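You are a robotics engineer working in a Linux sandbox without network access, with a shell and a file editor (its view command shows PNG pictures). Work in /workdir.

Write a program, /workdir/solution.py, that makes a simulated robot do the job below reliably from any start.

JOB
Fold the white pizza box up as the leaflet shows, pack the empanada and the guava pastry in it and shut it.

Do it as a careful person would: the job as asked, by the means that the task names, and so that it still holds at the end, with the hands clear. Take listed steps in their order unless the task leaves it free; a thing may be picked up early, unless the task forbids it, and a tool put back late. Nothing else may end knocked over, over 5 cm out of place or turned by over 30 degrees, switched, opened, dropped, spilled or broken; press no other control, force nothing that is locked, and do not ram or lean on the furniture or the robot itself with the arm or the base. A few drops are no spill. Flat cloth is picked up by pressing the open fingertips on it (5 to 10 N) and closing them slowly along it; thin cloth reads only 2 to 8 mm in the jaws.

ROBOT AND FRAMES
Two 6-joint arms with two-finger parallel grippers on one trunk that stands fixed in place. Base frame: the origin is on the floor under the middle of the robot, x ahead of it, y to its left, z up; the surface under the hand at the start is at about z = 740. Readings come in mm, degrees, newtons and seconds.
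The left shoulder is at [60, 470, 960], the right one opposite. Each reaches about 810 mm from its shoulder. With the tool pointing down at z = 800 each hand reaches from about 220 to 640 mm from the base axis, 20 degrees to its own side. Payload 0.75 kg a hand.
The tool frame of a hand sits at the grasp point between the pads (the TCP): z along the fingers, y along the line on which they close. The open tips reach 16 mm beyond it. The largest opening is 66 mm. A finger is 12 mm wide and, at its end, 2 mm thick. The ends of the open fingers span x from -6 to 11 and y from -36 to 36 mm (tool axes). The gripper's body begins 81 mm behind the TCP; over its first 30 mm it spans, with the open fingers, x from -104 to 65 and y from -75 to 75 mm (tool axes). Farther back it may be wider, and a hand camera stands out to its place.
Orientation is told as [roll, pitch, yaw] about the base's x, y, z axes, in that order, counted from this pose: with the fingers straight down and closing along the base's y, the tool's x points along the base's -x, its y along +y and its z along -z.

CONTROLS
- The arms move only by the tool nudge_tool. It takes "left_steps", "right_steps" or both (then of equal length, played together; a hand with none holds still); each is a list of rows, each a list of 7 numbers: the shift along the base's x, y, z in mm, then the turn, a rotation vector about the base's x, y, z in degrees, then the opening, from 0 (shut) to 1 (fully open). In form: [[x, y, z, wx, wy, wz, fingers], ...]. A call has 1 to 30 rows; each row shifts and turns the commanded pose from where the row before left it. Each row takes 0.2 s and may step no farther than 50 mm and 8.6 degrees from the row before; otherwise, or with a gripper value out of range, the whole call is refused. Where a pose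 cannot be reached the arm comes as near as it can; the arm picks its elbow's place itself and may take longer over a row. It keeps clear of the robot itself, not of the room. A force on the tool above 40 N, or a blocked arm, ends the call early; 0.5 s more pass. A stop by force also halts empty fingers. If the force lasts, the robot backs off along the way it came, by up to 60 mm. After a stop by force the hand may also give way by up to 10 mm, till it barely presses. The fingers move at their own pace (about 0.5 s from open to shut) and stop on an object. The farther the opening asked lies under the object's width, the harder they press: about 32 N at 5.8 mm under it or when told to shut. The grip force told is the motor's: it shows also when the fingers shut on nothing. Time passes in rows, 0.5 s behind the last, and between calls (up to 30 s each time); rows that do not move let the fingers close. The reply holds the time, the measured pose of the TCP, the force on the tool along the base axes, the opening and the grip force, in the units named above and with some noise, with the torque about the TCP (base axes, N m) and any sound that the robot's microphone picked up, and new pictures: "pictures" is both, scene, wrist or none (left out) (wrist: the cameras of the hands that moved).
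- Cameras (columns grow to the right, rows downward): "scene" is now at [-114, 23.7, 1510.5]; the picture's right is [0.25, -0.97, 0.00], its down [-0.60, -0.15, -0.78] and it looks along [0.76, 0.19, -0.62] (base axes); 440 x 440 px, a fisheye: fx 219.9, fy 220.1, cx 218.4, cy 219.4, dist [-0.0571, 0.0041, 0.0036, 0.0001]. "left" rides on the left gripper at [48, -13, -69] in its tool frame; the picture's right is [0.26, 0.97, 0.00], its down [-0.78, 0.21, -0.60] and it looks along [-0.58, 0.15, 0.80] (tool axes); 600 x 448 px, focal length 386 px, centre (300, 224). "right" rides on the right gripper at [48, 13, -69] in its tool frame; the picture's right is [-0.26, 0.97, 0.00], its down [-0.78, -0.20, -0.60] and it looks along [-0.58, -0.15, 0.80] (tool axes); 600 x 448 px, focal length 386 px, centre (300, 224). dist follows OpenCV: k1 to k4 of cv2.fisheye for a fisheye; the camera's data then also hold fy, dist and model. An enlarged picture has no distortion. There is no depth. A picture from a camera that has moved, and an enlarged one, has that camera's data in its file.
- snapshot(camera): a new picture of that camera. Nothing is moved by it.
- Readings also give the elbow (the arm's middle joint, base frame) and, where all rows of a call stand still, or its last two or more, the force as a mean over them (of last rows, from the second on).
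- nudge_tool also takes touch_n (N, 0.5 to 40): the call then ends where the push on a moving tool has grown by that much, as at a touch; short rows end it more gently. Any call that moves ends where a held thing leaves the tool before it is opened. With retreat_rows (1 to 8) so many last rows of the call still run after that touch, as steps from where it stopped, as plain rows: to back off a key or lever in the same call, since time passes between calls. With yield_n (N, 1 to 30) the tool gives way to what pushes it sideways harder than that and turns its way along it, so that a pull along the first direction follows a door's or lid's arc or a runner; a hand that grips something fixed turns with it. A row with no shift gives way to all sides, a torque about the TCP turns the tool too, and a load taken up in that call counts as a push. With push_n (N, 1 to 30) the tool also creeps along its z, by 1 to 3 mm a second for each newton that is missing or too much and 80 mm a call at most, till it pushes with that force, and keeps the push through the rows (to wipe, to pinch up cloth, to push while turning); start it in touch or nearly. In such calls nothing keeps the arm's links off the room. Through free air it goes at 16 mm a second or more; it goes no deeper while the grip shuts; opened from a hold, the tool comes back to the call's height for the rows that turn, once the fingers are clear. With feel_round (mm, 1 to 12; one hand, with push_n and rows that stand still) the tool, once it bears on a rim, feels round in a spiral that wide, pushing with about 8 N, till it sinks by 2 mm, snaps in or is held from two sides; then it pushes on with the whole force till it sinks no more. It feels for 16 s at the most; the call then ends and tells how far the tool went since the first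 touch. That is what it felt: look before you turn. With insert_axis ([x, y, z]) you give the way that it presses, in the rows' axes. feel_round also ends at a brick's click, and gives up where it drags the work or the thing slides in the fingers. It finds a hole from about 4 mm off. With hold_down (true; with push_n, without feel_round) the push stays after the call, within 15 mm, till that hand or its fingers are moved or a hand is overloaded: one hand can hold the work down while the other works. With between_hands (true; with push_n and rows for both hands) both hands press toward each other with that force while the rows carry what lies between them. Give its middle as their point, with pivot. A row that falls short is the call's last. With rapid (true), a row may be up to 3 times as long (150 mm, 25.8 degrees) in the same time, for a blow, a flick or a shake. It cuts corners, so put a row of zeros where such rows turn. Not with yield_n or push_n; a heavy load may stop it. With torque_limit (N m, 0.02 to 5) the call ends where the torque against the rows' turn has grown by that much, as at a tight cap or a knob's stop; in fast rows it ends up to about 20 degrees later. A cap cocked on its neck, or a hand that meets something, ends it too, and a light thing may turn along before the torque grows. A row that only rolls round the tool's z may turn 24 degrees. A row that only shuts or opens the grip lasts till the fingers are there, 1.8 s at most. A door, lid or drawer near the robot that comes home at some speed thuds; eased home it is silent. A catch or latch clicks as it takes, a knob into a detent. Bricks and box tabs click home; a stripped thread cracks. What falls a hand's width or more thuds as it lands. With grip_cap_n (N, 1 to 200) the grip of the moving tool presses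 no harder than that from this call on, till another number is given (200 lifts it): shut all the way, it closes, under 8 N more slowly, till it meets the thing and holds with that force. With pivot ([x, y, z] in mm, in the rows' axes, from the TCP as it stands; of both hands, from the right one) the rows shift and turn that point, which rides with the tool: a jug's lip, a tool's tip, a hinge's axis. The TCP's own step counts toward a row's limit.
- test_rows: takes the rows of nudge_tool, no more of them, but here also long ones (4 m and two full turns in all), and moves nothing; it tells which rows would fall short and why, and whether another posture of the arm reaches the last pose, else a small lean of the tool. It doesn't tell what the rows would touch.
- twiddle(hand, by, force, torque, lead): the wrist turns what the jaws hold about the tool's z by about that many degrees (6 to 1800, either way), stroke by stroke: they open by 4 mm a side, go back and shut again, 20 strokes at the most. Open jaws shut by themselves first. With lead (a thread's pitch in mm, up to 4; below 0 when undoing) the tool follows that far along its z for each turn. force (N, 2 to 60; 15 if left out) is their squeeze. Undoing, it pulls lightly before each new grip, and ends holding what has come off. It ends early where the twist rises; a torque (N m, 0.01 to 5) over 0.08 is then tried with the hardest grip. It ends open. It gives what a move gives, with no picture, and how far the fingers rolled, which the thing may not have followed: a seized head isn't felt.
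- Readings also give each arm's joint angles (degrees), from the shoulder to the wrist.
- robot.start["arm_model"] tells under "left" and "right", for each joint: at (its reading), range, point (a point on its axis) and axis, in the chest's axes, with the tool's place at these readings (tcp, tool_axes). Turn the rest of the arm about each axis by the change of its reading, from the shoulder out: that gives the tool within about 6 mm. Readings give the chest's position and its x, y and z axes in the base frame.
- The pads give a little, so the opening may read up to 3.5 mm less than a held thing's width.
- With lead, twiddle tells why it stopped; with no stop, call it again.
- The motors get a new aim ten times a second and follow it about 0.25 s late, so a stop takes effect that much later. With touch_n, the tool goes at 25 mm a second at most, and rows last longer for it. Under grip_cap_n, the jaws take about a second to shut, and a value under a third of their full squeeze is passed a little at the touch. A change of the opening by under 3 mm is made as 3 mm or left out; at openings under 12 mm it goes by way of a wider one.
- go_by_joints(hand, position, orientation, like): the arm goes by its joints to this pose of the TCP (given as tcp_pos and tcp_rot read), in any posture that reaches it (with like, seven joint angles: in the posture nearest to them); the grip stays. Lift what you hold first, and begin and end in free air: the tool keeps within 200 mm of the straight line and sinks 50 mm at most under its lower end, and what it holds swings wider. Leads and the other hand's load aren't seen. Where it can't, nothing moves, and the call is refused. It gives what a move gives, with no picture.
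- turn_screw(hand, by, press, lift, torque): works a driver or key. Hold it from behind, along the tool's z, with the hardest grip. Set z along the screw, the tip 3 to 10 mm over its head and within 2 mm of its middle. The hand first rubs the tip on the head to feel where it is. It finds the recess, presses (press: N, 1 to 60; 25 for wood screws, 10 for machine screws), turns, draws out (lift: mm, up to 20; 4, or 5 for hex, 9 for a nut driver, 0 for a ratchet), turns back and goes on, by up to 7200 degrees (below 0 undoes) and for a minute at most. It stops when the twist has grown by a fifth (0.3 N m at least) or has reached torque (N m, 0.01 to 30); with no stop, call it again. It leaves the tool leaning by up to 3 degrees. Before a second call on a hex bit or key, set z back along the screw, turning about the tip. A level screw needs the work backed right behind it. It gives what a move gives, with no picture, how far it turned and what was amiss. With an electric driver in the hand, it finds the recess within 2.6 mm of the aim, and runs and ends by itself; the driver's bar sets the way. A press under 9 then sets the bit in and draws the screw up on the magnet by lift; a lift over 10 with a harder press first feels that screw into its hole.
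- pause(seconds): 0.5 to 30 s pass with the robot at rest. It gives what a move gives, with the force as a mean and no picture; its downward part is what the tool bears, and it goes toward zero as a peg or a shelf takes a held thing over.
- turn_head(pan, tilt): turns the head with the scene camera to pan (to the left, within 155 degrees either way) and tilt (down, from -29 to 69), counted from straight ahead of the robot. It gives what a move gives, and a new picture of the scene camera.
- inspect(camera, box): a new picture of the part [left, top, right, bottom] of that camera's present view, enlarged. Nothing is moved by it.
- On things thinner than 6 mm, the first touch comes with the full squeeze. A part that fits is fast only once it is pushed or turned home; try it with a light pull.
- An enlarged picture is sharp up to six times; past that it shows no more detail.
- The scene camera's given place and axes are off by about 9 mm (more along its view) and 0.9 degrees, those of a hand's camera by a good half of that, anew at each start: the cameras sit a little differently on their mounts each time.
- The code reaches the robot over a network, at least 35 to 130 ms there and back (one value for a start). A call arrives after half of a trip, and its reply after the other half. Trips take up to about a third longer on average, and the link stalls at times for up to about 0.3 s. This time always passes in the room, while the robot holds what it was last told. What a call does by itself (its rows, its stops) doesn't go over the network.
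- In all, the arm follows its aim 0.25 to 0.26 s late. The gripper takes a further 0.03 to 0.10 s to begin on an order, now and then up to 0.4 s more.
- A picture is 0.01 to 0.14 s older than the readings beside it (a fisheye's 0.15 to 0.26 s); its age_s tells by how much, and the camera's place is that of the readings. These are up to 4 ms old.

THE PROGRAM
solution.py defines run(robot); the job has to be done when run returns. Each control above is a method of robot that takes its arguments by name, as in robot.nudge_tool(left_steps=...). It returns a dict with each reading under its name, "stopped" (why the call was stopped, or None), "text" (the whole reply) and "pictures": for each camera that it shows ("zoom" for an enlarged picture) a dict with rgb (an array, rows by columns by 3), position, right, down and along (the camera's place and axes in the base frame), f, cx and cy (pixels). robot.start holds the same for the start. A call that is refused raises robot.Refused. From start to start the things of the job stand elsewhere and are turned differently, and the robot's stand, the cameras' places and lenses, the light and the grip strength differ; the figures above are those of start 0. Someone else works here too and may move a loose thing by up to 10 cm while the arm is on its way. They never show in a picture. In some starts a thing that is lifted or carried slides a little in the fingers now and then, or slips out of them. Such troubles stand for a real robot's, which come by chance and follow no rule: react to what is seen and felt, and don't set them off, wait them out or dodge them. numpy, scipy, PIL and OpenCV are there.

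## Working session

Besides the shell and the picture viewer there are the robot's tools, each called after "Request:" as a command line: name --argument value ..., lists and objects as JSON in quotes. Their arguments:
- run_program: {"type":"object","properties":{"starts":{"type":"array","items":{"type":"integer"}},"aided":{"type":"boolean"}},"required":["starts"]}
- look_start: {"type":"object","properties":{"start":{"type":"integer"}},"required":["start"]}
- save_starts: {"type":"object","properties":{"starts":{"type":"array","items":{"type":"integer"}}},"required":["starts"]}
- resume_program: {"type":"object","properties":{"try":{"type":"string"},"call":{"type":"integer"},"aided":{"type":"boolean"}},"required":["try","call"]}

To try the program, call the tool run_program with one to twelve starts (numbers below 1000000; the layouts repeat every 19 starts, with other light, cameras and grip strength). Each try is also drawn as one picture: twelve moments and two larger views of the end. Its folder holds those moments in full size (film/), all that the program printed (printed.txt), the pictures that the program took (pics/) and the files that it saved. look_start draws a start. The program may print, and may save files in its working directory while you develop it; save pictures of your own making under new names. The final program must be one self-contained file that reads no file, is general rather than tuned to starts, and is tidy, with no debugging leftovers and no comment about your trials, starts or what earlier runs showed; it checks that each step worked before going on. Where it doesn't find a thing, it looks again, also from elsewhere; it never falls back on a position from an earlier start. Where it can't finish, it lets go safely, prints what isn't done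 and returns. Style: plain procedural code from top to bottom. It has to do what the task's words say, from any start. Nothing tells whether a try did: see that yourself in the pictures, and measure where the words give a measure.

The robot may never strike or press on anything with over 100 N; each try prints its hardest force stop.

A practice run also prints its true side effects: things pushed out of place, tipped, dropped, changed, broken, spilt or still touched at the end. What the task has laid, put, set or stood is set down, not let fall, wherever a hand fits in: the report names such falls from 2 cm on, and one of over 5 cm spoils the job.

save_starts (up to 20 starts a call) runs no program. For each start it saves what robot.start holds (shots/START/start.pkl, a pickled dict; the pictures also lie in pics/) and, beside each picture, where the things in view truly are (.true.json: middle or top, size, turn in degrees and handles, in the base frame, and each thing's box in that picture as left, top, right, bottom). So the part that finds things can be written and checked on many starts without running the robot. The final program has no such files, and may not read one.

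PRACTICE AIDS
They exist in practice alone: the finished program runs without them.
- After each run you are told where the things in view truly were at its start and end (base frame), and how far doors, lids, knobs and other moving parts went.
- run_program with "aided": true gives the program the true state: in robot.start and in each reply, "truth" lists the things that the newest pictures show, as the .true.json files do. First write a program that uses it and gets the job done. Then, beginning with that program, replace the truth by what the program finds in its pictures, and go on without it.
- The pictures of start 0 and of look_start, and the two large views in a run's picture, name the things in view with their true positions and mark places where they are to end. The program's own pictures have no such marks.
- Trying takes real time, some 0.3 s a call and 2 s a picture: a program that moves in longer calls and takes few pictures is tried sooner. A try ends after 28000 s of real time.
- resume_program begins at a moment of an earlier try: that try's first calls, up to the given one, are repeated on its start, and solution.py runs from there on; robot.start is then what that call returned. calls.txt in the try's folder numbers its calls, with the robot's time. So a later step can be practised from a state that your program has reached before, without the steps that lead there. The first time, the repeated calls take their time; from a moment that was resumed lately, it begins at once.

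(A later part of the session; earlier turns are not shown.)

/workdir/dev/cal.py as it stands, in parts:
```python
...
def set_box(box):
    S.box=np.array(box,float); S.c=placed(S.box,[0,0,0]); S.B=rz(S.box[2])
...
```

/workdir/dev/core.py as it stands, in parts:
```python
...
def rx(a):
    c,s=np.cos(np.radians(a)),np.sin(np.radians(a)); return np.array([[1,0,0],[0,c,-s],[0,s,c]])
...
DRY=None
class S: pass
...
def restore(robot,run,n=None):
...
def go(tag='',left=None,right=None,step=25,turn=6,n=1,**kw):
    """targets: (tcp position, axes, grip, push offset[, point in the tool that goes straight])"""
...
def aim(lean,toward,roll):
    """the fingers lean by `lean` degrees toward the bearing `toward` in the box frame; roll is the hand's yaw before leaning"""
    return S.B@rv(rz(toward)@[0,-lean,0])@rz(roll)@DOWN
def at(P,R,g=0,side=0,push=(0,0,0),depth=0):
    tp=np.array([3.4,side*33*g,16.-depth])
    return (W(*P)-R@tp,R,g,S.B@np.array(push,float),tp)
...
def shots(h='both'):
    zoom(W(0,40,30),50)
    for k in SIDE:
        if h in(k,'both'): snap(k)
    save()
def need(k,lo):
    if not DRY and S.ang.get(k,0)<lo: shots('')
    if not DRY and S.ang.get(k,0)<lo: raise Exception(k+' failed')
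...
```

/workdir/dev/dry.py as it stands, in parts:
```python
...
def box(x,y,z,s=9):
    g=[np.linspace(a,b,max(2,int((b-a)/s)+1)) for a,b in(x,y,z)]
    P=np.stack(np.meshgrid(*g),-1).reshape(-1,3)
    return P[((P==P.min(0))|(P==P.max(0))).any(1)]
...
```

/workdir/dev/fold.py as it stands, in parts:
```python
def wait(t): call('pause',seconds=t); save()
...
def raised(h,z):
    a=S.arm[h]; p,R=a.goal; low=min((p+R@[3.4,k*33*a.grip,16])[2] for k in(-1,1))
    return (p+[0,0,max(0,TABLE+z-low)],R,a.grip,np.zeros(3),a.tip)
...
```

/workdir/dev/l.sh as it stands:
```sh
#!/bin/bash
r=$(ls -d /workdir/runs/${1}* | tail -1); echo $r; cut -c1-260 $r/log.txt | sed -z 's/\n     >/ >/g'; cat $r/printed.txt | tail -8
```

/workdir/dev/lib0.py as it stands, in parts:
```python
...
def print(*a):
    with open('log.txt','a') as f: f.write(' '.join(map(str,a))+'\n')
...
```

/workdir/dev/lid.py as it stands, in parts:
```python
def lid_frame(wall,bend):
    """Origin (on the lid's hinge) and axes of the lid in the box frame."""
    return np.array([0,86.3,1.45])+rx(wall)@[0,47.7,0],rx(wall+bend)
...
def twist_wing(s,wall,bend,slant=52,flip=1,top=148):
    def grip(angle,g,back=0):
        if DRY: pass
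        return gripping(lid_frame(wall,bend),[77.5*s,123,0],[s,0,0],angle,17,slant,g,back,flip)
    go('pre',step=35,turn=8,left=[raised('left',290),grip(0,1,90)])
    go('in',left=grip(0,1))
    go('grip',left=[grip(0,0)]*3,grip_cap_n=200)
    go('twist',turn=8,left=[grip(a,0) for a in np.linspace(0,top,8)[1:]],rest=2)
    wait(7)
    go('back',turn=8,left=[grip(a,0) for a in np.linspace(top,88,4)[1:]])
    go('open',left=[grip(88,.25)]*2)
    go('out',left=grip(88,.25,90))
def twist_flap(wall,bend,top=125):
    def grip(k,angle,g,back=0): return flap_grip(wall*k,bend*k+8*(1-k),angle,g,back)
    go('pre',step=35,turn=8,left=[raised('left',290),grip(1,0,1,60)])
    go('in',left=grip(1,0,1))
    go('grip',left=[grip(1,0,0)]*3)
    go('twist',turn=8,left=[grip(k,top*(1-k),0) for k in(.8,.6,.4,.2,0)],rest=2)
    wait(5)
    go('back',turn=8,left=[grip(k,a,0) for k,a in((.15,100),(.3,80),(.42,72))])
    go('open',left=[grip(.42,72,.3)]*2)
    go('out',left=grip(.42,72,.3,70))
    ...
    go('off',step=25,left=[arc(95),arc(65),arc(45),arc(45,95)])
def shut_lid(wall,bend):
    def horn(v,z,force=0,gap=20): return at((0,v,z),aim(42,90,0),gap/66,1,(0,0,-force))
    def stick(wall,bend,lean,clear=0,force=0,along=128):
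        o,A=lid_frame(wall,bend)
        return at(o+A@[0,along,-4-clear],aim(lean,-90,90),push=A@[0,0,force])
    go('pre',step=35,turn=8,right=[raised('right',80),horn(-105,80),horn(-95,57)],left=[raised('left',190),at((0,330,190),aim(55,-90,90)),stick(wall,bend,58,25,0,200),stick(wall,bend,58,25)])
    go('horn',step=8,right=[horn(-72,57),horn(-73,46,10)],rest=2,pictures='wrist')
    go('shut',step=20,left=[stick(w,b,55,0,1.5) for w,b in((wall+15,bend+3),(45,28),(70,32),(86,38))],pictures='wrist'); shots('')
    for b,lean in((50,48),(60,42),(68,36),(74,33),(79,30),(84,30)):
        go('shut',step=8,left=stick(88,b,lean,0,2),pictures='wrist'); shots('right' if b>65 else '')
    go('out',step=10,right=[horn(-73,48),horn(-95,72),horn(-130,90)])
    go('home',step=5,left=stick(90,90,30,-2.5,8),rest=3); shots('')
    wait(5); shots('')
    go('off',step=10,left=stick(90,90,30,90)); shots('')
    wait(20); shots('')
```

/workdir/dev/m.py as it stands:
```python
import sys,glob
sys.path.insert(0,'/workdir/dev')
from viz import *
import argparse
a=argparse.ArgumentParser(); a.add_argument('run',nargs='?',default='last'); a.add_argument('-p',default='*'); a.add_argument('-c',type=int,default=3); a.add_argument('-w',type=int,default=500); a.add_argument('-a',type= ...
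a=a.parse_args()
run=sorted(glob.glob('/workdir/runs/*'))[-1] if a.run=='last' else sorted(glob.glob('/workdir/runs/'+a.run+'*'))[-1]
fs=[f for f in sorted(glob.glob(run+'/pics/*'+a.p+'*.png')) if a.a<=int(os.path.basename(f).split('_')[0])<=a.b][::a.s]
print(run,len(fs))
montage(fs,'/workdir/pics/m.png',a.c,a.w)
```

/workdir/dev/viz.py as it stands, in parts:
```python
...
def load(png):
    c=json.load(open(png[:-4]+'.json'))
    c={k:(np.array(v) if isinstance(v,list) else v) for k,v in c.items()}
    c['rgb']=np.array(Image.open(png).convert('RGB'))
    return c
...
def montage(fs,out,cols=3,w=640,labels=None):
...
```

```bash
cd /workdir; dev/l.sh; python3 dev/m.py last -p zoom -c 4 -w 320
```

```text
/workdir/runs/061_start9
TRUE [331.8 117.4   1.4] 5
146 pre l at -0.6,258.9,51.5 err -0.6,1.0,0.7 F 4,2,3 w0/26 r282 
146 pre r at 1.2,-94.9,59.2 err 1.2,0.1,2.2 F -3,-3,1 w20/0 r442  > LID=20 box=(335,111,741,1,0)
147 horn r at -1.8,-75.4,37.9 err -1.8,-2.4,-8.1 F -3,-1,9 w21/4 r458  > box=(335,110,743,1,1)
148 shut l at 0.2,21.8,157.9 err 0.2,0.5,0.5 F -6,6,3 w0/26 r312  > BW=74 LID=48 box=(335,109,749,1,5)
150 shut l at 4.4,-6.5,155.8 err 4.4,-2.0,18.0 F -9,17,20 w0/26 r338  > LS=88 BW=77 LID=53 LW=78 box=(339,107,756,0,10)
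   text: ['stopped in row 3 (left hand): the force on the tool passed its limit at 40 N (the readings are from after the stop); the commanded pose is now the measured one']
152 shut l at 10.0,-20.1,160.3 err 0.0,0.0,0.0 F 3,-3,3 w0/1 r352 STOP > BW=78 LID=51 LW=76 box=(344,104,761,-3,13)
CRASH Exception('stopped') [('run', 177), ('main', 533), ('shut_lid', 524), ('go', 126)]
/workdir/runs/061_start9 3
```

View /workdir/pics/m.png

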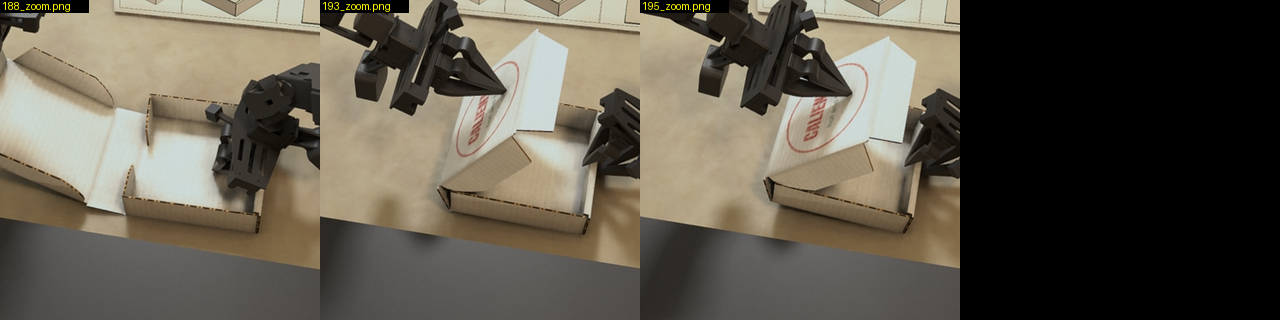

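```bash
cd /workdir; ls runs/061_start9/pics | grep png; python3 dev/m.py last -p '[t].' -c 3 -w 420; python3 - <<'EOF'
import sys,glob
sys.path.insert(0,'dev')
from viz import *
fs=sorted(glob.glob('runs/061_start9/pics/*right.png')+glob.glob('runs/061_start9/pics/*left.png'))+['runs/061_start9/pics/195_zoom.png']
montage(fs,'pics/m.png',3,430)
EOF
```

```text
188_zoom.png
189_scene.png
191_right.png
192_left.png
193_zoom.png
194_left.png
195_zoom.png
196_left.png
/workdir/runs/061_start9 0Traceback (most recent call last):
  File "/workdir/dev/m.py", line 10, in <module>
    montage(fs,'/workdir/pics/m.png',a.c,a.w)
    ~~~~~~~^^^^^^^^^^^^^^^^^^^^^^^^^^^^^^^^^^
  File "/workdir/dev/viz.py", line 26, in montage
    h=max(i.height for i in ims)
ValueError: max() iterable argument is empty
```

View /workdir/pics/m.png

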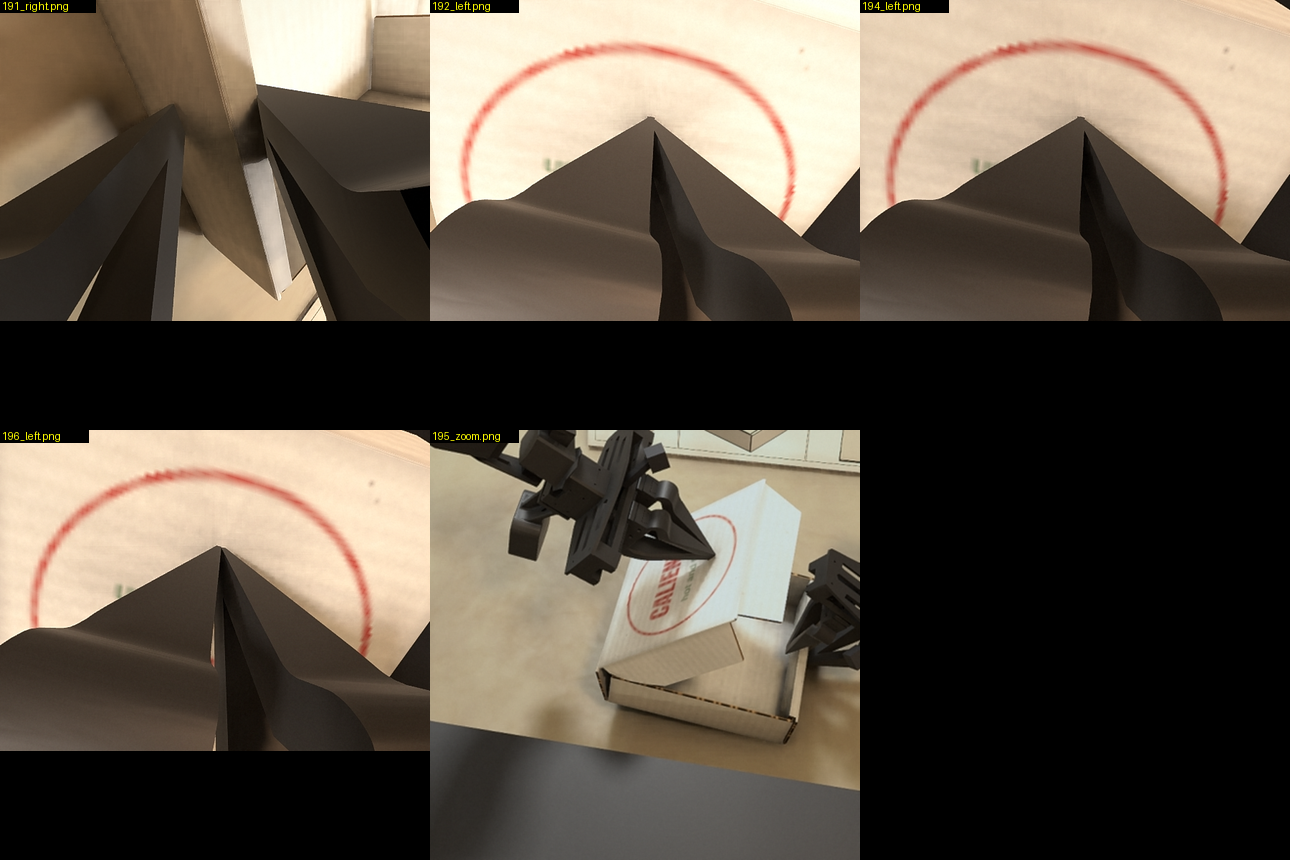

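```bash
cd /workdir/dev; python3 - <<'EOF'
s=open('lid.py').read()
s=s[:s.index('def shut_lid')]
s=s.replace("[77.5*s,123,0],[s,0,0],angle,17,slant","[77.5*s,128,0],[s,0,0],angle,24,slant").replace("np.linspace(top,88,4)","np.linspace(top,94,4)").replace("grip(88,.25","grip(94,.25")
s+='''def shut_lid(wall,bend):
    def horn(v,z,force=0,brace=0): return at((0,v,z),aim(42,90,0),16/66,1,(0,brace,-force))
    def outside(wall,bend,along,clear=0):
        o,A=lid_frame(wall,bend); return o+A@[0,along,-2.5-clear],A[:,2]
    def shove(wall,bend,along,lean,gap=0,clear=0,force=0):
        p,n=outside(wall,bend,along,clear); return at(p,aim(lean,-90,0),gap/66,-1,n*force)
    def clasp(bend,force=4,wall=90):
        low=[0,86.3,1.45]+rx(wall)@[0,30,-2]
        along=min(np.arange(30,70,.25),key=lambda r:abs(np.linalg.norm(outside(wall,bend,r)[0]-low)-66))
        p,n=outside(wall,bend,along); d=p-low
        return at(p,aim(np.degrees(np.arctan2(d[2],-d[1])),-90,0),1,-1,n*force-[0,4,0])
    go('pre',step=35,turn=8,right=[raised('right',80),horn(-105,80),horn(-97,58)],left=[raised('left',190),at((0,330,190),aim(55,-90,0)),shove(wall,bend,200,60,0,45),shove(wall,bend,140,60,0,35)])
    go('horn',step=8,right=[horn(-75,58),horn(-75,46,10)],rest=2)
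    go('shut',step=20,left=[shove(wall+12,bend+3,128,60,force=1),shove(45,26,110,60,10,force=1.5),shove(62,30,85,62,35,force=2),shove(75,33,62,64,60,force=3)],right=horn(-75,46,10,2)); shots('')
    go('shut',step=8,left=[clasp(34,wall=82),clasp(38)],right=horn(-75,46,10,6)); shots('')
    for b in(50,60,68,74,79,84):
        go('shut',step=8,left=clasp(b,4+(b>70)*2),right=horn(-75,46,10,6-(b>70)*2)); shots('right' if b>65 else '')
    go('out',step=10,right=[horn(-75,50),horn(-97,74),horn(-130,90)],left=clasp(84,8)[:3]+(S.B@[0,0,-8],S.arm['left'].tip))
    go('home',step=5,left=clasp(91,12)[:3]+(S.B@[0,0,-12],S.arm['left'].tip),rest=3); shots('')
    wait(5); shots('')
    go('off',step=10,left=raised('left',130)); shots('')
    wait(20); shots('')
'''
open('lid.py','w').write(s)
EOF
cat > e6.py <<'EOF'
def main(robot):
    restore(robot,'060',117)
    S.folds=dict(LS=90,RS=90,FW=90,WT=90,IW=90,LBE=90,RBE=90); S.watch=list(S.folds)
    for s in(1,-1):
        wall,bend=(40,24) if DRY else (S.ang['BW'],S.ang['LID'])
        twist_wing(s,wall,bend,56,s,158); shots('')
    wall,bend=(40,24) if DRY else (S.ang['BW'],S.ang['LID'])
    twist_flap(wall,bend); shots(''); need('LW',85); need('RW',85)
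    wall,bend=(10,21) if DRY else (S.ang['BW'],S.ang['LID'])
    shut_lid(wall,bend)
EOF
./mk.sh core.py see.py cal.py model.py fold.py lid.py e6.py; python3 dry.py 650 v| cut -c1-170 | grep -v -E "open|grip|back| in "
```

```text
  0.0 pre     n7   gap 208  | l r565 pl240 st82 lo229 999 q[  6  42  54  29 115   5]
  4.6 twist   n21  gap 119  | l r514 pl112 st113 lo171 999 q[ 36  -6 136 -30  21 -87]
 13.2 out     n4   gap 127  | l r477 pl225 st259 lo261 999 q[ 36  11  87  -8  85 -55]
 14.6 pre     n13  gap 171  | l r500 pl103 st320 lo229 999 q[ 98 -57 159 -42  66 -59]
 20.4 twist   n21  gap 119  | l r377 pl64 st280 lo171 999 q[ 24  10 115  23  80 -12]
 29.0 out     n4   gap 127  | l r401 pl105 st397 lo262 999 q[ 50  -6 109  -3  85 -34]
 30.4 pre     n14  gap 171  | l r428 pl186 st383 lo299 999 q[  8 -15 121  27  71   0]
 36.2 twist   n10  gap 121  | l r350 pl80 st245 lo54 999 q[ 39  29 121 -35  66  65]
 42.0 out     n3   gap 188  | l r356 pl139 st286 lo206 999 q[ 30  -3 119 -12  72  36]
 43.2 pre     n21  gap 170  | l r362 pl77 st245 lo33 999 q[-21  31 134  63  66 -74] | r r554 pl76 st241 lo75 IW28 q[ 50  36  99  69  28 -10]
 48.0 horn    n5   gap 345  | r r455 pl90 st238 lo63 WT15 q[52 40 94 68 27 -7]
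 50.0 shut    n13  gap 166  | l r283 pl79 st248 lo48 999 q[ 14  27 136  97  61 -71] | r r455 pl90 st238 lo63 WT15 q[52 40 94 68 27 -7]
 53.2 shut    n6   gap 138  | l r292 pl81 st237 lo18 RBE30 q[ 19  30 134 102  58 -72] | r r455 pl90 st238 lo63 WT15 q[52 40 94 68 27 -7]
 55.0 shut    n2   gap 127  | l r295 pl83 st244 lo48 RBE29 q[ 23  25 133  97  47 -62] | r r455 pl90 st238 lo63 WT15 q[52 40 94 68 27 -7]
 56.0 shut    n2   gap 118  | l r304 pl85 st247 lo64 RBE29 q[ 27  22 131  88  38 -50] | r r455 pl90 st238 lo63 WT15 q[52 40 94 68 27 -7]
 57.0 shut    n2   gap 111  | l r315 pl86 st250 lo76 RBE28 q[ 31  21 129  77  32 -36] | r r455 pl90 st238 lo63 WT15 q[52 40 94 68 27 -7]
 58.0 shut    n1   gap 107  | l r325 pl87 st252 lo90 RBE27 q[ 34  20 126  65  29 -22] | r r455 pl90 st238 lo63 WT15 q[52 40 94 68 27 -7]
 58.8 shut    n1   gap 103  | l r335 pl87 st253 lo97 RBE27 q[ 36  20 124  53  28  -9] | r r455 pl90 st238 lo63 WT15 q[52 40 94 68 27 -7]
 59.6 shut    n1   gap 100  | l r345 pl87 st253 lo104 RBE26 q[ 38  20 122  41  28   5] | r r455 pl90 st238 lo63 WT15 q[52 40 94 68 27 -7]
 60.4 out     n9   gap 100  | l r345 pl87 st253 lo104 RBE26 q[ 38  20 122  41  28   5] | r r455 pl90 st239 lo67 WT19 q[ 47  29 105  66  31  -9]
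 62.8 home    n2   gap 146  | l r362 pl87 st254 lo108 RBE26 q[ 41  22 118  24  31  23]
 64.4 off     n10  gap 148  | l r383 pl90 st257 lo122 RBE34 q[ 41   9 113  17  47  32]
time 66.99999999999999
```

Request:
resume_program --try "060_start9" --call 117 --aided true

```text
start 9: the program ran to its end; ended at 288 s after 10 calls; force stops 0; side effects: takeout is still touched; picture: runs/062_start9/film.png
truly, at the start (base frame, mm): white pizza box middle [366.0, 150.0, 741.0], turned -13.0 degrees; empanada middle [306.0, -184.0, 755.0], turned -84.0 degrees; white pizza box inside top [367.0, 152.0, 743.0], turned -13.0 degrees; guava pastry middle [406.0, -183.0, 755.0], turned -94.0 degrees; small baking sheet middle [356.0, -184.0, 744.0], turned -90.0 degrees; white pizza box inner wall middle [330.0, -11.0, 741.0], turned to 0.0 degrees (shut 90.0, open 0.0); white pizza box wall top middle [336.0, 16.0, 741.0], turned to -0.0 degrees (shut 90.0, open 0.0); white pizza box front wall middle [342.0, 42.0, 741.0], turned to -0.0 degrees (shut 90.0, open 0.0); white pizza box right front ear middle [444.0, 17.0, 741.0], turned to -0.0 degrees (shut 90.0, open 0.0); white pizza box left side middle [263.0, 174.0, 741.0], turned to 0.0 degrees (shut 90.0, open 0.0); white pizza box left front ear middle [239.0, 64.0, 741.0], turned to -0.0 degrees (shut 90.0, open 0.0); white pizza box back wall middle [391.0, 258.0, 741.0], turned to -0.0 degrees (shut 90.0, open 0.0); white pizza box right side middle [469.0, 127.0, 741.0], turned to 0.0 degrees (shut 90.0, open 0.0); white pizza box left back ear middle [288.0, 281.0, 741.0], turned to 0.0 degrees (shut 90.0, open 0.0); white pizza box right back ear middle [494.0, 235.0, 741.0],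 turned to 0.0 degrees (shut 90.0, open 0.0); white pizza box lid middle [414.0, 361.0, 741.0], turned to 0.0 degrees (shut 90.0, open 0.0)
truly, at the end (base frame, mm): white pizza box middle [336.0, 115.0, 741.0], turned 1.0 degrees; empanada middle [306.0, -184.0, 755.0], turned -84.0 degrees; white pizza box inside top [336.0, 116.0, 743.0], turned 1.0 degrees; guava pastry middle [406.0, -183.0, 755.0], turned -94.0 degrees; white pizza box inner wall middle [337.0, 35.0, 767.0], turned to 99.5 degrees (shut 90.0, open 0.0); white pizza box front wall middle [337.0, 28.0, 766.0], turned to 89.5 degrees (shut 90.0, open 0.0); white pizza box wall top middle [337.0, 31.0, 790.0], turned to 79.5 degrees (shut 90.0, open 0.0); white pizza box left front ear middle [285.0, 31.0, 766.0], turned to 89.6 degrees (shut 90.0, open 0.0); white pizza box right side middle [418.0, 116.0, 766.0], turned to 89.0 degrees (shut 90.0, open 0.0); white pizza box left side middle [255.0, 114.0, 766.0], turned to 89.5 degrees (shut 90.0, open 0.0); white pizza box right back ear middle [390.0, 196.0, 766.0], turned to 95.8 degrees (shut 90.0, open 0.0); white pizza box left back ear middle [281.0, 198.0, 766.0], turned to 88.6 degrees (shut 90.0, open 0.0); white pizza box back wall middle [335.0, 220.0, 757.0], turned to 39.6 degrees (shut 90.0, open 0.0); white pizza box left lid wing middle [239.0, 281.0, 844.0], turned to 0.2 degrees (shut 90.0, open 0.0); white pizza box lid flap middle [334.0, 339.0, 923.0], turned to -22.2 degrees (shut 90.0, open 0.0); white pizza box lid middle [334.0, 281.0, 842.0], turned to 19.0 degrees (shut 90.0, open 0.0)
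truly, parts that move: white pizza box inner wall turns from 90 (shut) to 0 (open) degrees: 0 at the start, 0 to 99.6 on the way, 99.5 at the end; white pizza box wall top turns from 90 (shut) to 0 (open) degrees: -0 at the start, -0 to 79.5 on the way, 79.5 at the end; white pizza box front wall turns from 90 (shut) to 0 (open) degrees: -0 at the start, -0 to 89.5 on the way, 89.5 at the end; white pizza box right front ear turns from 90 (shut) to 0 (open) degrees: -0 at the start, -0 to -0 on the way, -0 at the end; white pizza box left side turns from 90 (shut) to 0 (open) degrees: 0 at the start, 0 to 89.6 on the way, 89.5 at the end; white pizza box left front ear turns from 90 (shut) to 0 (open) degrees: -0 at the start, -0 to 89.6 on the way, 89.6 at the end; white pizza box back wall turns from 90 (shut) to 0 (open) degrees: -0 at the start, -0 to 85.9 on the way, 39.6 at the end; white pizza box right side turns from 90 (shut) to 0 (open) degrees: 0 at the start, 0 to 89.2 on the way, 89 at the end
```

```bash
cd /workdir; dev/l.sh | grep -v -E "^[0-9]+ (pre|in|open|grip) l"; python3 dev/m.py last -p zoom -c 5 -w 260
```

```text
/workdir/runs/062_start9
121 twist l at 56.2,175.6,150.6 err 1.0,3.8,-0.0 F 10,-6,-4 w2/33 r277  > BW=47 LID=12 FLAP=-42 RW=150
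123 back l at 76.3,159.8,157.3 err 0.5,1.4,-0.0 F -8,6,-2 w2/33 r433  > BW=44 LID=19 FLAP=-22 RW=93 box=(336,115,741,1,0)
125 out l at 71.7,146.5,247.0 err -0.6,-0.1,0.5 F 1,0,-6 w17/0 r475 
   text: ["left hand out of reach, approached as far as the arm can: row 13 (row 13: the arm would meet the robot's body; short by 7.0 mm and 2.0 degrees)"]
CRASH Exception('stopped') [('run', 177), ('main', 542), ('twist_wing', 489), ('go', 126)]
/workdir/runs/062_start9 2
```

View /workdir/pics/m.png

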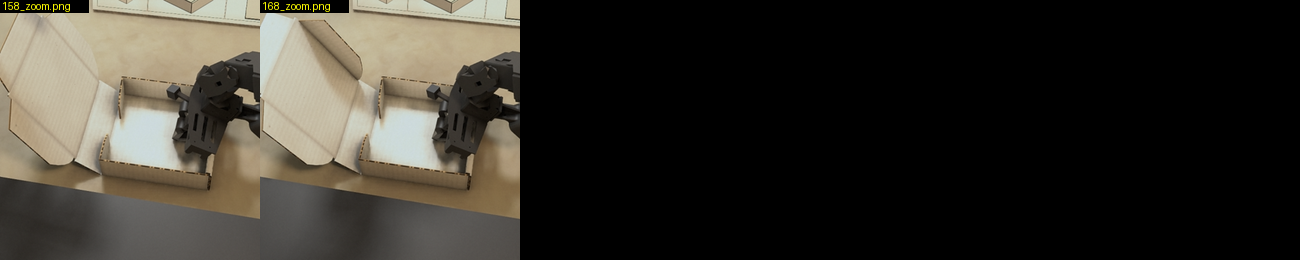

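```bash
cd /workdir/dev; python3 - <<'EOF'
s=open('lid.py').read()
s=s.replace("def twist_flap(wall,bend,top=125):","def twist_flap(wall,bend,top=125,a0=0):").replace("grip(1,0,1,60)","grip(1,a0,1,60)").replace("grip(1,0,1))","grip(1,a0,1))").replace("[grip(1,0,0)]*3","[grip(1,a0,0)]*3")
open('lid.py','w').write(s)
s=open('e6.py').read()
s=s.replace("'060',117","'062',126").replace("for s in(1,-1)","for s in(-1,)").replace("56,s,158","64,s,160").replace("twist_flap(wall,bend)","twist_flap(wall,bend,125,-22 if DRY else S.ang['FLAP'])")
open('e6.py','w').write(s)
EOF
./mk.sh core.py see.py cal.py model.py fold.py lid.py e6.py; python3 dry.py 650 v| cut -c1-170 | head -3; ls ../runs/062_start9/st_12*
```

```text
  0.0 pre     n13  gap 173  | l r499 pl110 st320 lo252 999 q[ 68 -60 156 -20  53 -97]
  3.2 in      n4   gap 181  | l r175 pl51 st461 lo180 999 q[ 56 -35 162 -28  20 -93]
  4.6 grip    n3   gap 201  | l r155 pl64 st464 lo180 999 q[ 56 -35 162 -28  20 -93]
../runs/062_start9/st_120.pkl
../runs/062_start9/st_121.pkl
../runs/062_start9/st_122.pkl
../runs/062_start9/st_123.pkl
../runs/062_start9/st_124.pkl
../runs/062_start9/st_125.pkl
../runs/062_start9/st_126.pkl
../runs/062_start9/st_127.pkl
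```

Request:
resume_program --try "062_start9" --call 126 --aided true

```text
start 9: the program ran to its end; ended at 347 s after 38 calls; force stops 1, the hardest at 55 N; side effects: takeout front is still touched; takeout roll is still touched; takeout inner is still touched; takeout lid is still touched; picture: runs/063_start9/film.png
truly, at the start (base frame, mm): white pizza box middle [366.0, 150.0, 741.0], turned -13.0 degrees; empanada middle [306.0, -184.0, 755.0], turned -84.0 degrees; white pizza box inside top [367.0, 152.0, 743.0], turned -13.0 degrees; guava pastry middle [406.0, -183.0, 755.0], turned -94.0 degrees; small baking sheet middle [356.0, -184.0, 744.0], turned -90.0 degrees; white pizza box inner wall middle [330.0, -11.0, 741.0], turned to 0.0 degrees (shut 90.0, open 0.0); white pizza box wall top middle [336.0, 16.0, 741.0], turned to -0.0 degrees (shut 90.0, open 0.0); white pizza box front wall middle [342.0, 42.0, 741.0], turned to -0.0 degrees (shut 90.0, open 0.0); white pizza box right front ear middle [444.0, 17.0, 741.0], turned to -0.0 degrees (shut 90.0, open 0.0); white pizza box left side middle [263.0, 174.0, 741.0], turned to 0.0 degrees (shut 90.0, open 0.0); white pizza box left front ear middle [239.0, 64.0, 741.0], turned to -0.0 degrees (shut 90.0, open 0.0); white pizza box back wall middle [391.0, 258.0, 741.0], turned to -0.0 degrees (shut 90.0, open 0.0); white pizza box right side middle [469.0, 127.0, 741.0], turned to 0.0 degrees (shut 90.0, open 0.0); white pizza box left back ear middle [288.0, 281.0, 741.0], turned to 0.0 degrees (shut 90.0, open 0.0); white pizza box right back ear middle [494.0, 235.0, 741.0], turned to 0.0 degrees (shut 90.0, open 0.0); white pizza box lid middle [414.0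, 361.0, 741.0], turned to 0.0 degrees (shut 90.0, open 0.0)
truly, at the end (base frame, mm): white pizza box middle [338.0, 104.0, 742.0], turned 0.0 degrees; empanada middle [306.0, -184.0, 755.0], turned -84.0 degrees; white pizza box inside top [338.0, 106.0, 743.0], turned 0.0 degrees; guava pastry middle [406.0, -183.0, 755.0], turned -94.0 degrees; white pizza box wall top middle [337.0, 20.0, 790.0], turned to 84.2 degrees (shut 90.0, open 0.0); white pizza box front wall middle [337.0, 17.0, 766.0], turned to 89.4 degrees (shut 90.0, open 0.0); white pizza box inner wall middle [337.0, 24.0, 767.0], turned to 94.9 degrees (shut 90.0, open 0.0); white pizza box back wall middle [339.0, 190.0, 766.0], turned to 91.1 degrees (shut 90.0, open 0.0); white pizza box right front ear middle [390.0, 20.0, 766.0], turned to 89.6 degrees (shut 90.0, open 0.0); white pizza box lid middle [338.0, 117.0, 828.0], turned to 61.3 degrees (shut 90.0, open 0.0); white pizza box left front ear middle [285.0, 21.0, 766.0], turned to 89.6 degrees (shut 90.0, open 0.0); white pizza box lid flap middle [337.0, 30.0, 853.0], turned to 67.8 degrees (shut 90.0, open 0.0); white pizza box right back ear middle [394.0, 180.0, 766.0], turned to 105.2 degrees (shut 90.0, open 0.0); white pizza box left back ear middle [283.0, 181.0, 766.0], turned to 104.6 degrees (shut 90.0, open 0.0); white pizza box right lid wing middle [415.0, 105.0, 813.0], turned to 89.0 degrees (shut 90.0, open 0.0); white pizza box left lid wing middle [260.0, 106.0, 813.0], turned to 88.0 degrees (shut 90.0, open 0.0)
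truly, parts that move: white pizza box inner wall turns from 90 (shut) to 0 (open) degrees: 0 at the start, 0 to 99.5 on the way, 94.9 at the end; white pizza box wall top turns from 90 (shut) to 0 (open) degrees: -0 at the start, -0 to 84.2 on the way, 84.2 at the end; white pizza box front wall turns from 90 (shut) to 0 (open) degrees: -0 at the start, -0 to 89.5 on the way, 89.4 at the end; white pizza box right front ear turns from 90 (shut) to 0 (open) degrees: -0 at the start, -0 to 89.6 on the way, 89.6 at the end; white pizza box left side turns from 90 (shut) to 0 (open) degrees: 0 at the start, 0 to 89.6 on the way, 89.5 at the end; white pizza box left front ear turns from 90 (shut) to 0 (open) degrees: -0 at the start, -0 to 89.6 on the way, 89.6 at the end; white pizza box back wall turns from 90 (shut) to 0 (open) degrees: -0 at the start, -0 to 91.5 on the way, 91.1 at the end; white pizza box right side turns from 90 (shut) to 0 (open) degrees: 0 at the start, 0 to 89 on the way, 88.9 at the end
```

```bash
cd /workdir; dev/l.sh | grep -v -E "^[0-9]+ (pre|in|open|grip) l"; python3 dev/m.py last -p zoom -c 5 -w 260
```

```text
/workdir/runs/063_start9
130 twist l at -56.0,187.3,144.2 err -1.1,4.6,-1.1 F -1,4,4 w4/33 r336  > LID=9.4 FLAP=-24 LW=148
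132 back l at -74.2,169.7,154.5 err 1.6,0.4,0.9 F 8,-7,-2 w2/33 r302  > LID=16 FLAP=-6.7 LW=94 box=(337,115,741,1,0)
134 out l at -72.2,178.6,244.7 err 0.9,0.8,1.6 F -1,-2,-6 w17/0 r352 
139 twist l at -0.1,289.8,35.2 err -0.1,4.9,1.0 F -4,10,4 w2/33 r349  > LID=9.0 FLAP=125
141 back l at -0.0,272.6,105.6 err -0.0,0.4,-0.0 F -0,-0,0 w2/33 r311  > LID=22 FLAP=69
143 out l at -0.6,260.3,173.8 err -0.6,0.6,-0.7 F 1,0,-6 w20/0 r344  > BW=9.5
145 pre r at 1.3,-97.5,59.0 err 1.3,-0.5,1.0 F -4,-4,1 w16/0 r439  > LID=20 box=(335,111,741,1,0)
146 horn r at -0.8,-74.3,43.1 err -0.8,0.7,-2.9 F -6,-6,14 w18/6 r456  > box=(335,109,741,1,0)
147 shut l at -0.4,81.3,107.4 err -0.4,-0.6,0.1 F -6,3,6 w60/0 r280 
147 shut r at -1.1,-75.8,41.5 err -1.1,-0.8,-4.5 F 4,3,13 w17/7 r455  > BW=67 LID=42 box=(335,109,746,1,3)
149 shut l at -2.3,56.6,89.4 err -2.3,-1.0,-0.5 F 2,3,-8 w66/0 r291 
149 shut r at -1.9,-76.1,41.0 err -1.9,-1.1,-5.0 F 0,-5,12 w18/10 r455  > LBE=90 BW=89 WT=81 IW=98 LID=37 box=(334,108,744,1,2)
151 shut l at -1.5,47.6,83.9 err -1.5,-0.9,-0.3 F -2,5,-6 w66/0 r295 
151 shut r at -2.0,-76.0,40.9 err -2.0,-1.0,-5.1 F 0,-5,12 w18/9 r455  > BW=90 LID=48
153 shut l at -0.9,41.1,77.1 err -0.9,-0.4,-0.8 F -1,5,-5 w66/0 r304 
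153 shut r at -2.1,-76.0,40.9 err -2.1,-1.0,-5.1 F -0,-5,12 w18/9 r455  > LID=59
155 shut l at 1.4,37.4,74.3 err 1.4,1.2,2.2 F -2,10,-0 w66/0 r315 
155 shut r at -2.1,-76.0,40.9 err -2.1,-1.0,-5.1 F 1,-4,11 w18/10 r455  > LBE=95 LID=62 FLAP=68 box=(334,107,742,0,1)
158 shut l at 2.8,36.1,73.5 err 2.8,3.4,6.4 F -6,21,11 w65/0 r323 
158 shut r at -1.9,-76.5,40.7 err -1.9,-1.5,-5.3 F 2,-4,13 w18/10 r455  > LBE=104 RBE=105 FLAP=67 box=(335,107,741,0,0) > LBE=107 RBE=107 > LBE=108 RBE=109
161 shut l at 4.3,34.3,74.1 err 4.3,4.2,11.4 F -11,27,20 w64/0 r332 
161 shut r at -0.7,-77.4,40.8 err -0.7,-2.4,-5.2 F 1,-6,16 w18/11 r454  > LBE=113 RBE=114 WT=82 IW=97 box=(336,106,741,0,0)
   text: ['stopped in row 1 (left hand): the force on the tool passed its limit at 55 N (the readings are from after the stop); the commanded pose is now the measured one']
164 shut l at 6.4,31.9,76.1 err 0.0,0.0,0.0 F 4,-1,2 w66/0 r338 STOP
164 shut r at 0.5,-79.1,40.5 err 0.0,0.0,0.0 F -0,-3,2 w19/11 r454 STOP > LBE=106 RBE=106 WT=84 IW=95 box=(338,104,742,0,0)
CRASH Exception('stopped') [('run', 177), ('main', 546), ('shut_lid', 531), ('go', 126)]
/workdir/runs/063_start9 10
```

View /workdir/pics/m.png

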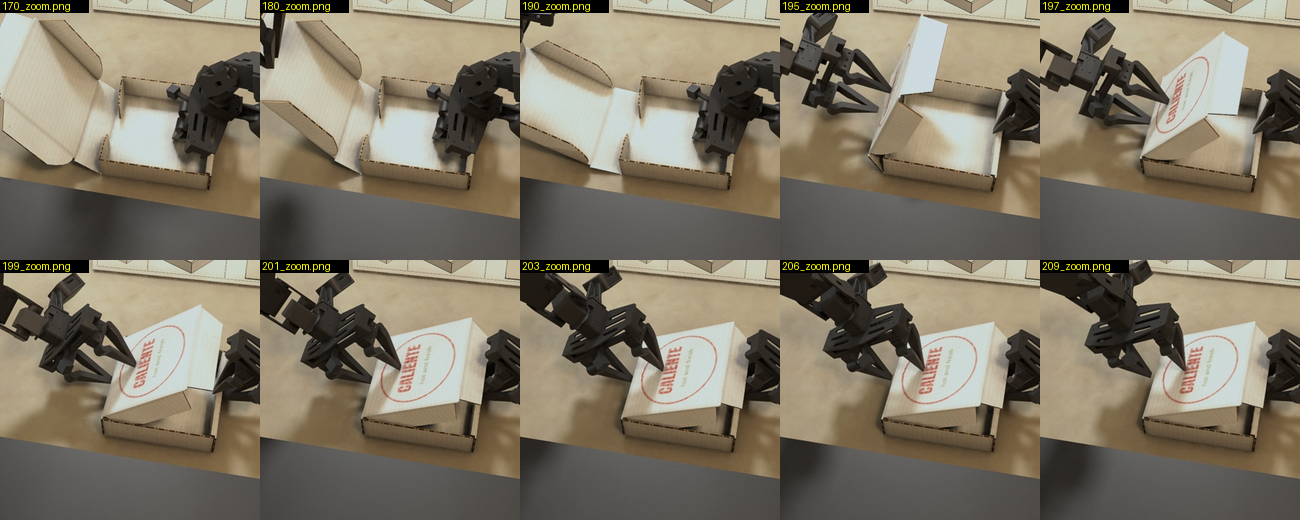

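```bash
cd /workdir; python3 - <<'EOF'
import sys,glob
sys.path.insert(0,'dev')
from viz import *
fs=sorted(glob.glob('runs/063_start9/pics/*right.png'))[::2]+['runs/063_start9/pics/209_zoom.png']
montage(fs,'pics/m.png',3,440)
EOF
```

```text
(no output)
```

View /workdir/pics/m.png

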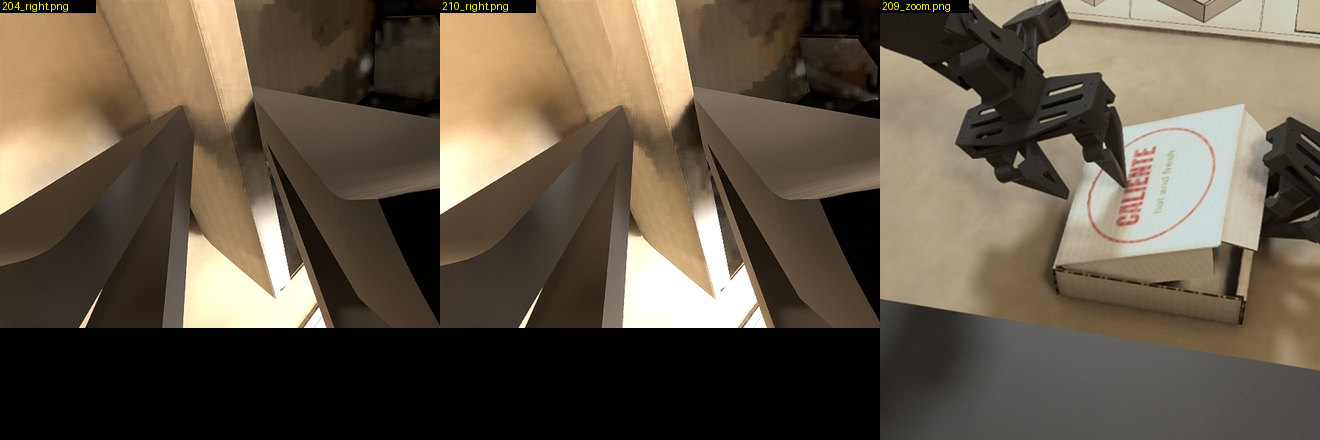

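```bash
cd /workdir/dev; python3 - <<'EOF'
s=open('lid.py').read()
i=s.index("    go('pre',step=35,turn=8,right=[raised('right',80),horn")
s=s[:i]+'''    def lean_on(bend,force): return clasp(bend)[:3]+(S.B@rx(90+bend)@[0,0,force],S.arm['left'].tip)
    def tuck(bend,flap,clear=0):
        o,A=lid_frame(90,bend); return at(o+A@([0,162,0]+rx(flap)@[0,20,-2.5-clear]),aim(45,90,0))
    if wall<80:
        go('pre',step=35,turn=8,right=[raised('right',80),horn(-105,80),horn(-97,58)],left=[raised('left',190),at((0,330,190),aim(55,-90,0)),shove(wall,bend,200,60,0,45),shove(wall,bend,140,60,0,35)])
        go('horn',step=8,right=[horn(-75,58),horn(-75,46,10)],rest=2)
        go('shut',step=20,left=[shove(wall+12,bend+3,128,60,force=1),shove(45,26,110,60,10,force=1.5),shove(62,30,85,62,35,force=2),shove(75,33,62,64,60,force=3)],right=horn(-75,46,10,2)); shots('')
        go('shut',step=8,left=[clasp(34,wall=82),clasp(38),clasp(50),clasp(58)],right=horn(-75,46,10,6)); shots('')
    go('out',step=14,right=[horn(-76,56),horn(-105,70),at((0,-125,100),aim(45,90,0)),tuck(62,69,22)],left=lean_on(60,4)); shots('')
    go('tuck',step=10,right=[tuck(62,72),tuck(68,88),tuck(73,100)],left=[lean_on(62,4),lean_on(68,4),lean_on(73,4)]); shots('right')
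    go('tuck',step=10,right=[tuck(79,100)],left=[lean_on(80,5)]); shots('right')
    go('out',step=14,right=[tuck(79,80,8),at((0,-125,100),aim(45,90,0))]); shots('')
    go('home',step=5,left=lean_on(90,10),rest=3); shots('')
    wait(5); shots('')
    go('off',step=10,left=raised('left',130)); shots('')
    wait(20); shots('')
'''
open('lid.py','w').write(s)
EOF
cat > e6.py <<'EOF'
def main(robot):
    restore(robot,'063',154)
    S.folds=dict(LS=90,RS=90,FW=90,WT=90,IW=90,LBE=90,RBE=90); S.watch=list(S.folds)
    b=S.box.copy(); b[1]-=4; set_box(b)
    shut_lid(90,59)
EOF
./mk.sh core.py see.py cal.py model.py fold.py lid.py e6.py; python3 dry.py 650 v| cut -c1-170; python3 -c "
import pickle; print(pickle.load(open('/workdir/runs/063_start9/st_154.pkl','rb'))['box'])"
```

```text
  0.0 out     n11  gap 117  | l r306 pl85 st249 lo71 RBE29 q[ 28  22 131  89  38 -50] | r r451 pl91 st241 lo73 WT23 q[50 28 97 60 33  3]
  2.8 tuck    n8   gap 104  | l r325 pl85 st249 lo72 RBE27 q[ 34  20 126  67  29 -24] | r r454 pl98 st248 lo93 WT38 q[52 36 95 69 29 -7]
  5.0 tuck    n2   gap 102  | l r339 pl87 st252 lo94 RBE27 q[ 37  20 123  50  28  -5] | r r451 pl92 st242 lo76 WT24 q[ 51  38  95  73  28 -11]
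  6.0 out     n6   gap 109  | r r444 pl93 st243 lo78 WT31 q[ 47  28 105  71  32 -12]
  7.8 home    n3   gap 142  | l r362 pl87 st253 lo103 RBE26 q[ 41  22 118  26  31  21]
  9.6 off     n10  gap 143  | l r382 pl90 st257 lo121 RBE34 q[ 41   9 113  18  47  31]
time 12.200000000000001
[331.8        113.4          1.42216015]
```

```bash
cd /workdir/dev; sed -i 's/b\[1\]-=4/b[1]-=2/' e6.py; ./mk.sh core.py see.py cal.py model.py fold.py lid.py e6.py
```

```text
(no output)
```

Request:
resume_program --try "063_start9" --call 154 --aided true

```text
start 9: the program ran to its end; ended at 344 s after 1 calls; force stops 0; side effects: takeout lid is still touched; picture: runs/064_start9/film.png
truly, at the start (base frame, mm): white pizza box middle [366.0, 150.0, 741.0], turned -13.0 degrees; empanada middle [306.0, -184.0, 755.0], turned -84.0 degrees; white pizza box inside top [367.0, 152.0, 743.0], turned -13.0 degrees; guava pastry middle [406.0, -183.0, 755.0], turned -94.0 degrees; small baking sheet middle [356.0, -184.0, 744.0], turned -90.0 degrees; white pizza box inner wall middle [330.0, -11.0, 741.0], turned to 0.0 degrees (shut 90.0, open 0.0); white pizza box wall top middle [336.0, 16.0, 741.0], turned to -0.0 degrees (shut 90.0, open 0.0); white pizza box front wall middle [342.0, 42.0, 741.0], turned to -0.0 degrees (shut 90.0, open 0.0); white pizza box right front ear middle [444.0, 17.0, 741.0], turned to -0.0 degrees (shut 90.0, open 0.0); white pizza box left side middle [263.0, 174.0, 741.0], turned to 0.0 degrees (shut 90.0, open 0.0); white pizza box left front ear middle [239.0, 64.0, 741.0], turned to -0.0 degrees (shut 90.0, open 0.0); white pizza box back wall middle [391.0, 258.0, 741.0], turned to -0.0 degrees (shut 90.0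, open 0.0); white pizza box right side middle [469.0, 127.0, 741.0], turned to 0.0 degrees (shut 90.0, open 0.0); white pizza box left back ear middle [288.0, 281.0, 741.0], turned to 0.0 degrees (shut 90.0, open 0.0); white pizza box right back ear middle [494.0, 235.0, 741.0], turned to 0.0 degrees (shut 90.0, open 0.0); white pizza box lid middle [414.0, 361.0, 741.0], turned to 0.0 degrees (shut 90.0, open 0.0)
truly, at the end (base frame, mm): white pizza box middle [334.0, 99.0, 741.0], turned 1.0 degrees; empanada middle [306.0, -184.0, 755.0], turned -84.0 degrees; guava pastry middle [406.0, -183.0, 755.0], turned -94.0 degrees; white pizza box wall top middle [335.0, 16.0, 790.0], turned to 80.9 degrees (shut 90.0, open 0.0); white pizza box back wall middle [333.0, 186.0, 766.0], turned to 90.5 degrees (shut 90.0, open 0.0); white pizza box front wall middle [335.0, 12.0, 766.0], turned to 89.5 degrees (shut 90.0, open 0.0); white pizza box inner wall middle [334.0, 19.0, 767.0], turned to 98.1 degrees (shut 90.0, open 0.0); white pizza box right back ear middle [388.0, 180.0, 766.0], turned to 95.6 degrees (shut 90.0, open 0.0); white pizza box lid middle [333.0, 118.0, 836.0], turned to 54.6 degrees (shut 90.0, open 0.0); white pizza box lid flap middle [334.0, 35.0, 872.0], turned to 68.8 degrees (shut 90.0, open 0.0); white pizza box left back ear middle [278.0, 182.0, 766.0], turned to 90.1 degrees (shut 90.0, open 0.0); white pizza box right front ear middle [387.0, 16.0, 766.0], turned to 89.6 degrees (shut 90.0, open 0.0); white pizza box left front ear middle [282.0, 15.0, 766.0], turned to 89.6 degrees (shut 90.0, open 0.0); white pizza box right lid wing middle [411.0, 106.0, 823.0], turned to 89.0 degrees (shut 90.0, open 0.0); white pizza box left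 lid wing middle [256.0, 104.0, 823.0], turned to 88.0 degrees (shut 90.0, open 0.0); white pizza box right side middle [416.0, 100.0, 766.0], turned to 88.9 degrees (shut 90.0, open 0.0)
truly, parts that move: white pizza box inner wall turns from 90 (shut) to 0 (open) degrees: 0 at the start, 0 to 99.5 on the way, 98.1 at the end; white pizza box wall top turns from 90 (shut) to 0 (open) degrees: -0 at the start, -0 to 80.9 on the way, 80.9 at the end; white pizza box front wall turns from 90 (shut) to 0 (open) degrees: -0 at the start, -0 to 89.5 on the way, 89.5 at the end; white pizza box right front ear turns from 90 (shut) to 0 (open) degrees: -0 at the start, -0 to 89.6 on the way, 89.6 at the end; white pizza box left side turns from 90 (shut) to 0 (open) degrees: 0 at the start, 0 to 89.5 on the way, 89.5 at the end; white pizza box left front ear turns from 90 (shut) to 0 (open) degrees: -0 at the start, -0 to 89.6 on the way, 89.6 at the end; white pizza box back wall turns from 90 (shut) to 0 (open) degrees: -0 at the start, -0 to 90.5 on the way, 90.5 at the end; white pizza box right side turns from 90 (shut) to 0 (open) degrees: 0 at the start, 0 to 89 on the way, 88.9 at the end
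```

```bash
cd /workdir; dev/l.sh ; python3 dev/m.py last -p zoom -c 4 -w 320
```

```text
/workdir/runs/064_start9
   text: ['stopped in row 4 (right hand): the held thing left the tool; the commanded pose is now the measured one']
155 out l at -2.6,42.1,75.0 err 0.0,0.0,0.0 F -2,1,1 w66/0 r305 STOP
155 out r at 0.5,-106.0,64.1 err 0.0,0.0,0.0 F 1,0,1 w15/0 r434 STOP > LID=55 box=(334,99,741,1,0)
CRASH Exception('stopped') [('run', 177), ('main', 546), ('shut_lid', 534), ('go', 126)]
/workdir/runs/064_start9 1
```

View /workdir/pics/m.png

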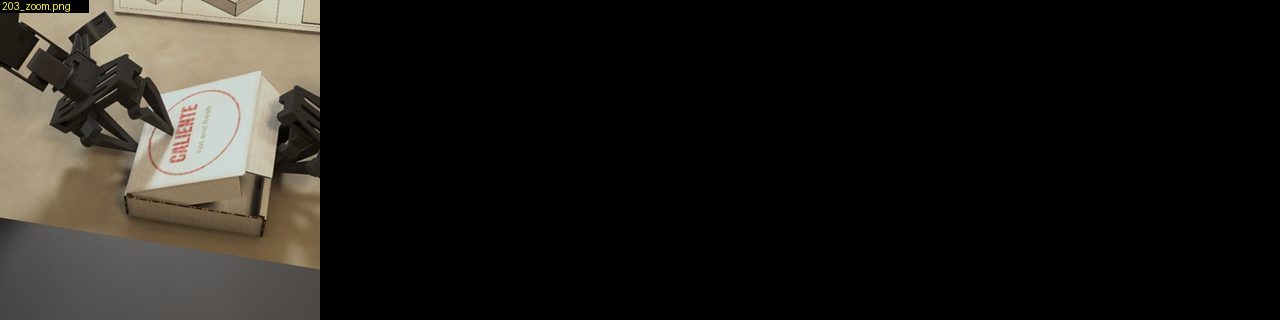

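```bash
cd /workdir/dev; python3 - <<'EOF'
s=open('lid.py').read()
s=s.replace("def horn(v,z,force=0,brace=0): return at((0,v,z),aim(42,90,0),16/66,","def horn(v,z,force=0,brace=0,gap=16): return at((0,v,z),aim(42,90,0),gap/66,")
s=s.replace("    go('out',step=14,right=[horn(-76,56),horn(-105,70),at((0,-125,100),aim(45,90,0)),tuck(62,69,22)],left=lean_on(60,4)); shots('')",
"    go('ease',n=2,right=horn(-75,46,5),left=lean_on(59,0))\n    go('open',n=3,right=horn(-75,48,gap=30)); shots('')\n    go('out',step=14,right=[horn(-77,60,gap=30),horn(-110,72,gap=30),at((0,-125,100),aim(45,90,0)),tuck(60,69,22)]); shots('')")
s=s.replace("tuck(62,72),tuck(68,88)","tuck(60,72),tuck(67,88)").replace("lean_on(62,4),lean_on(68,4)","lean_on(60,2),lean_on(67,3)")
open('lid.py','w').write(s)
EOF
./mk.sh core.py see.py cal.py model.py fold.py lid.py e6.py; python3 dry.py 650
```

```text
time 14.4
```

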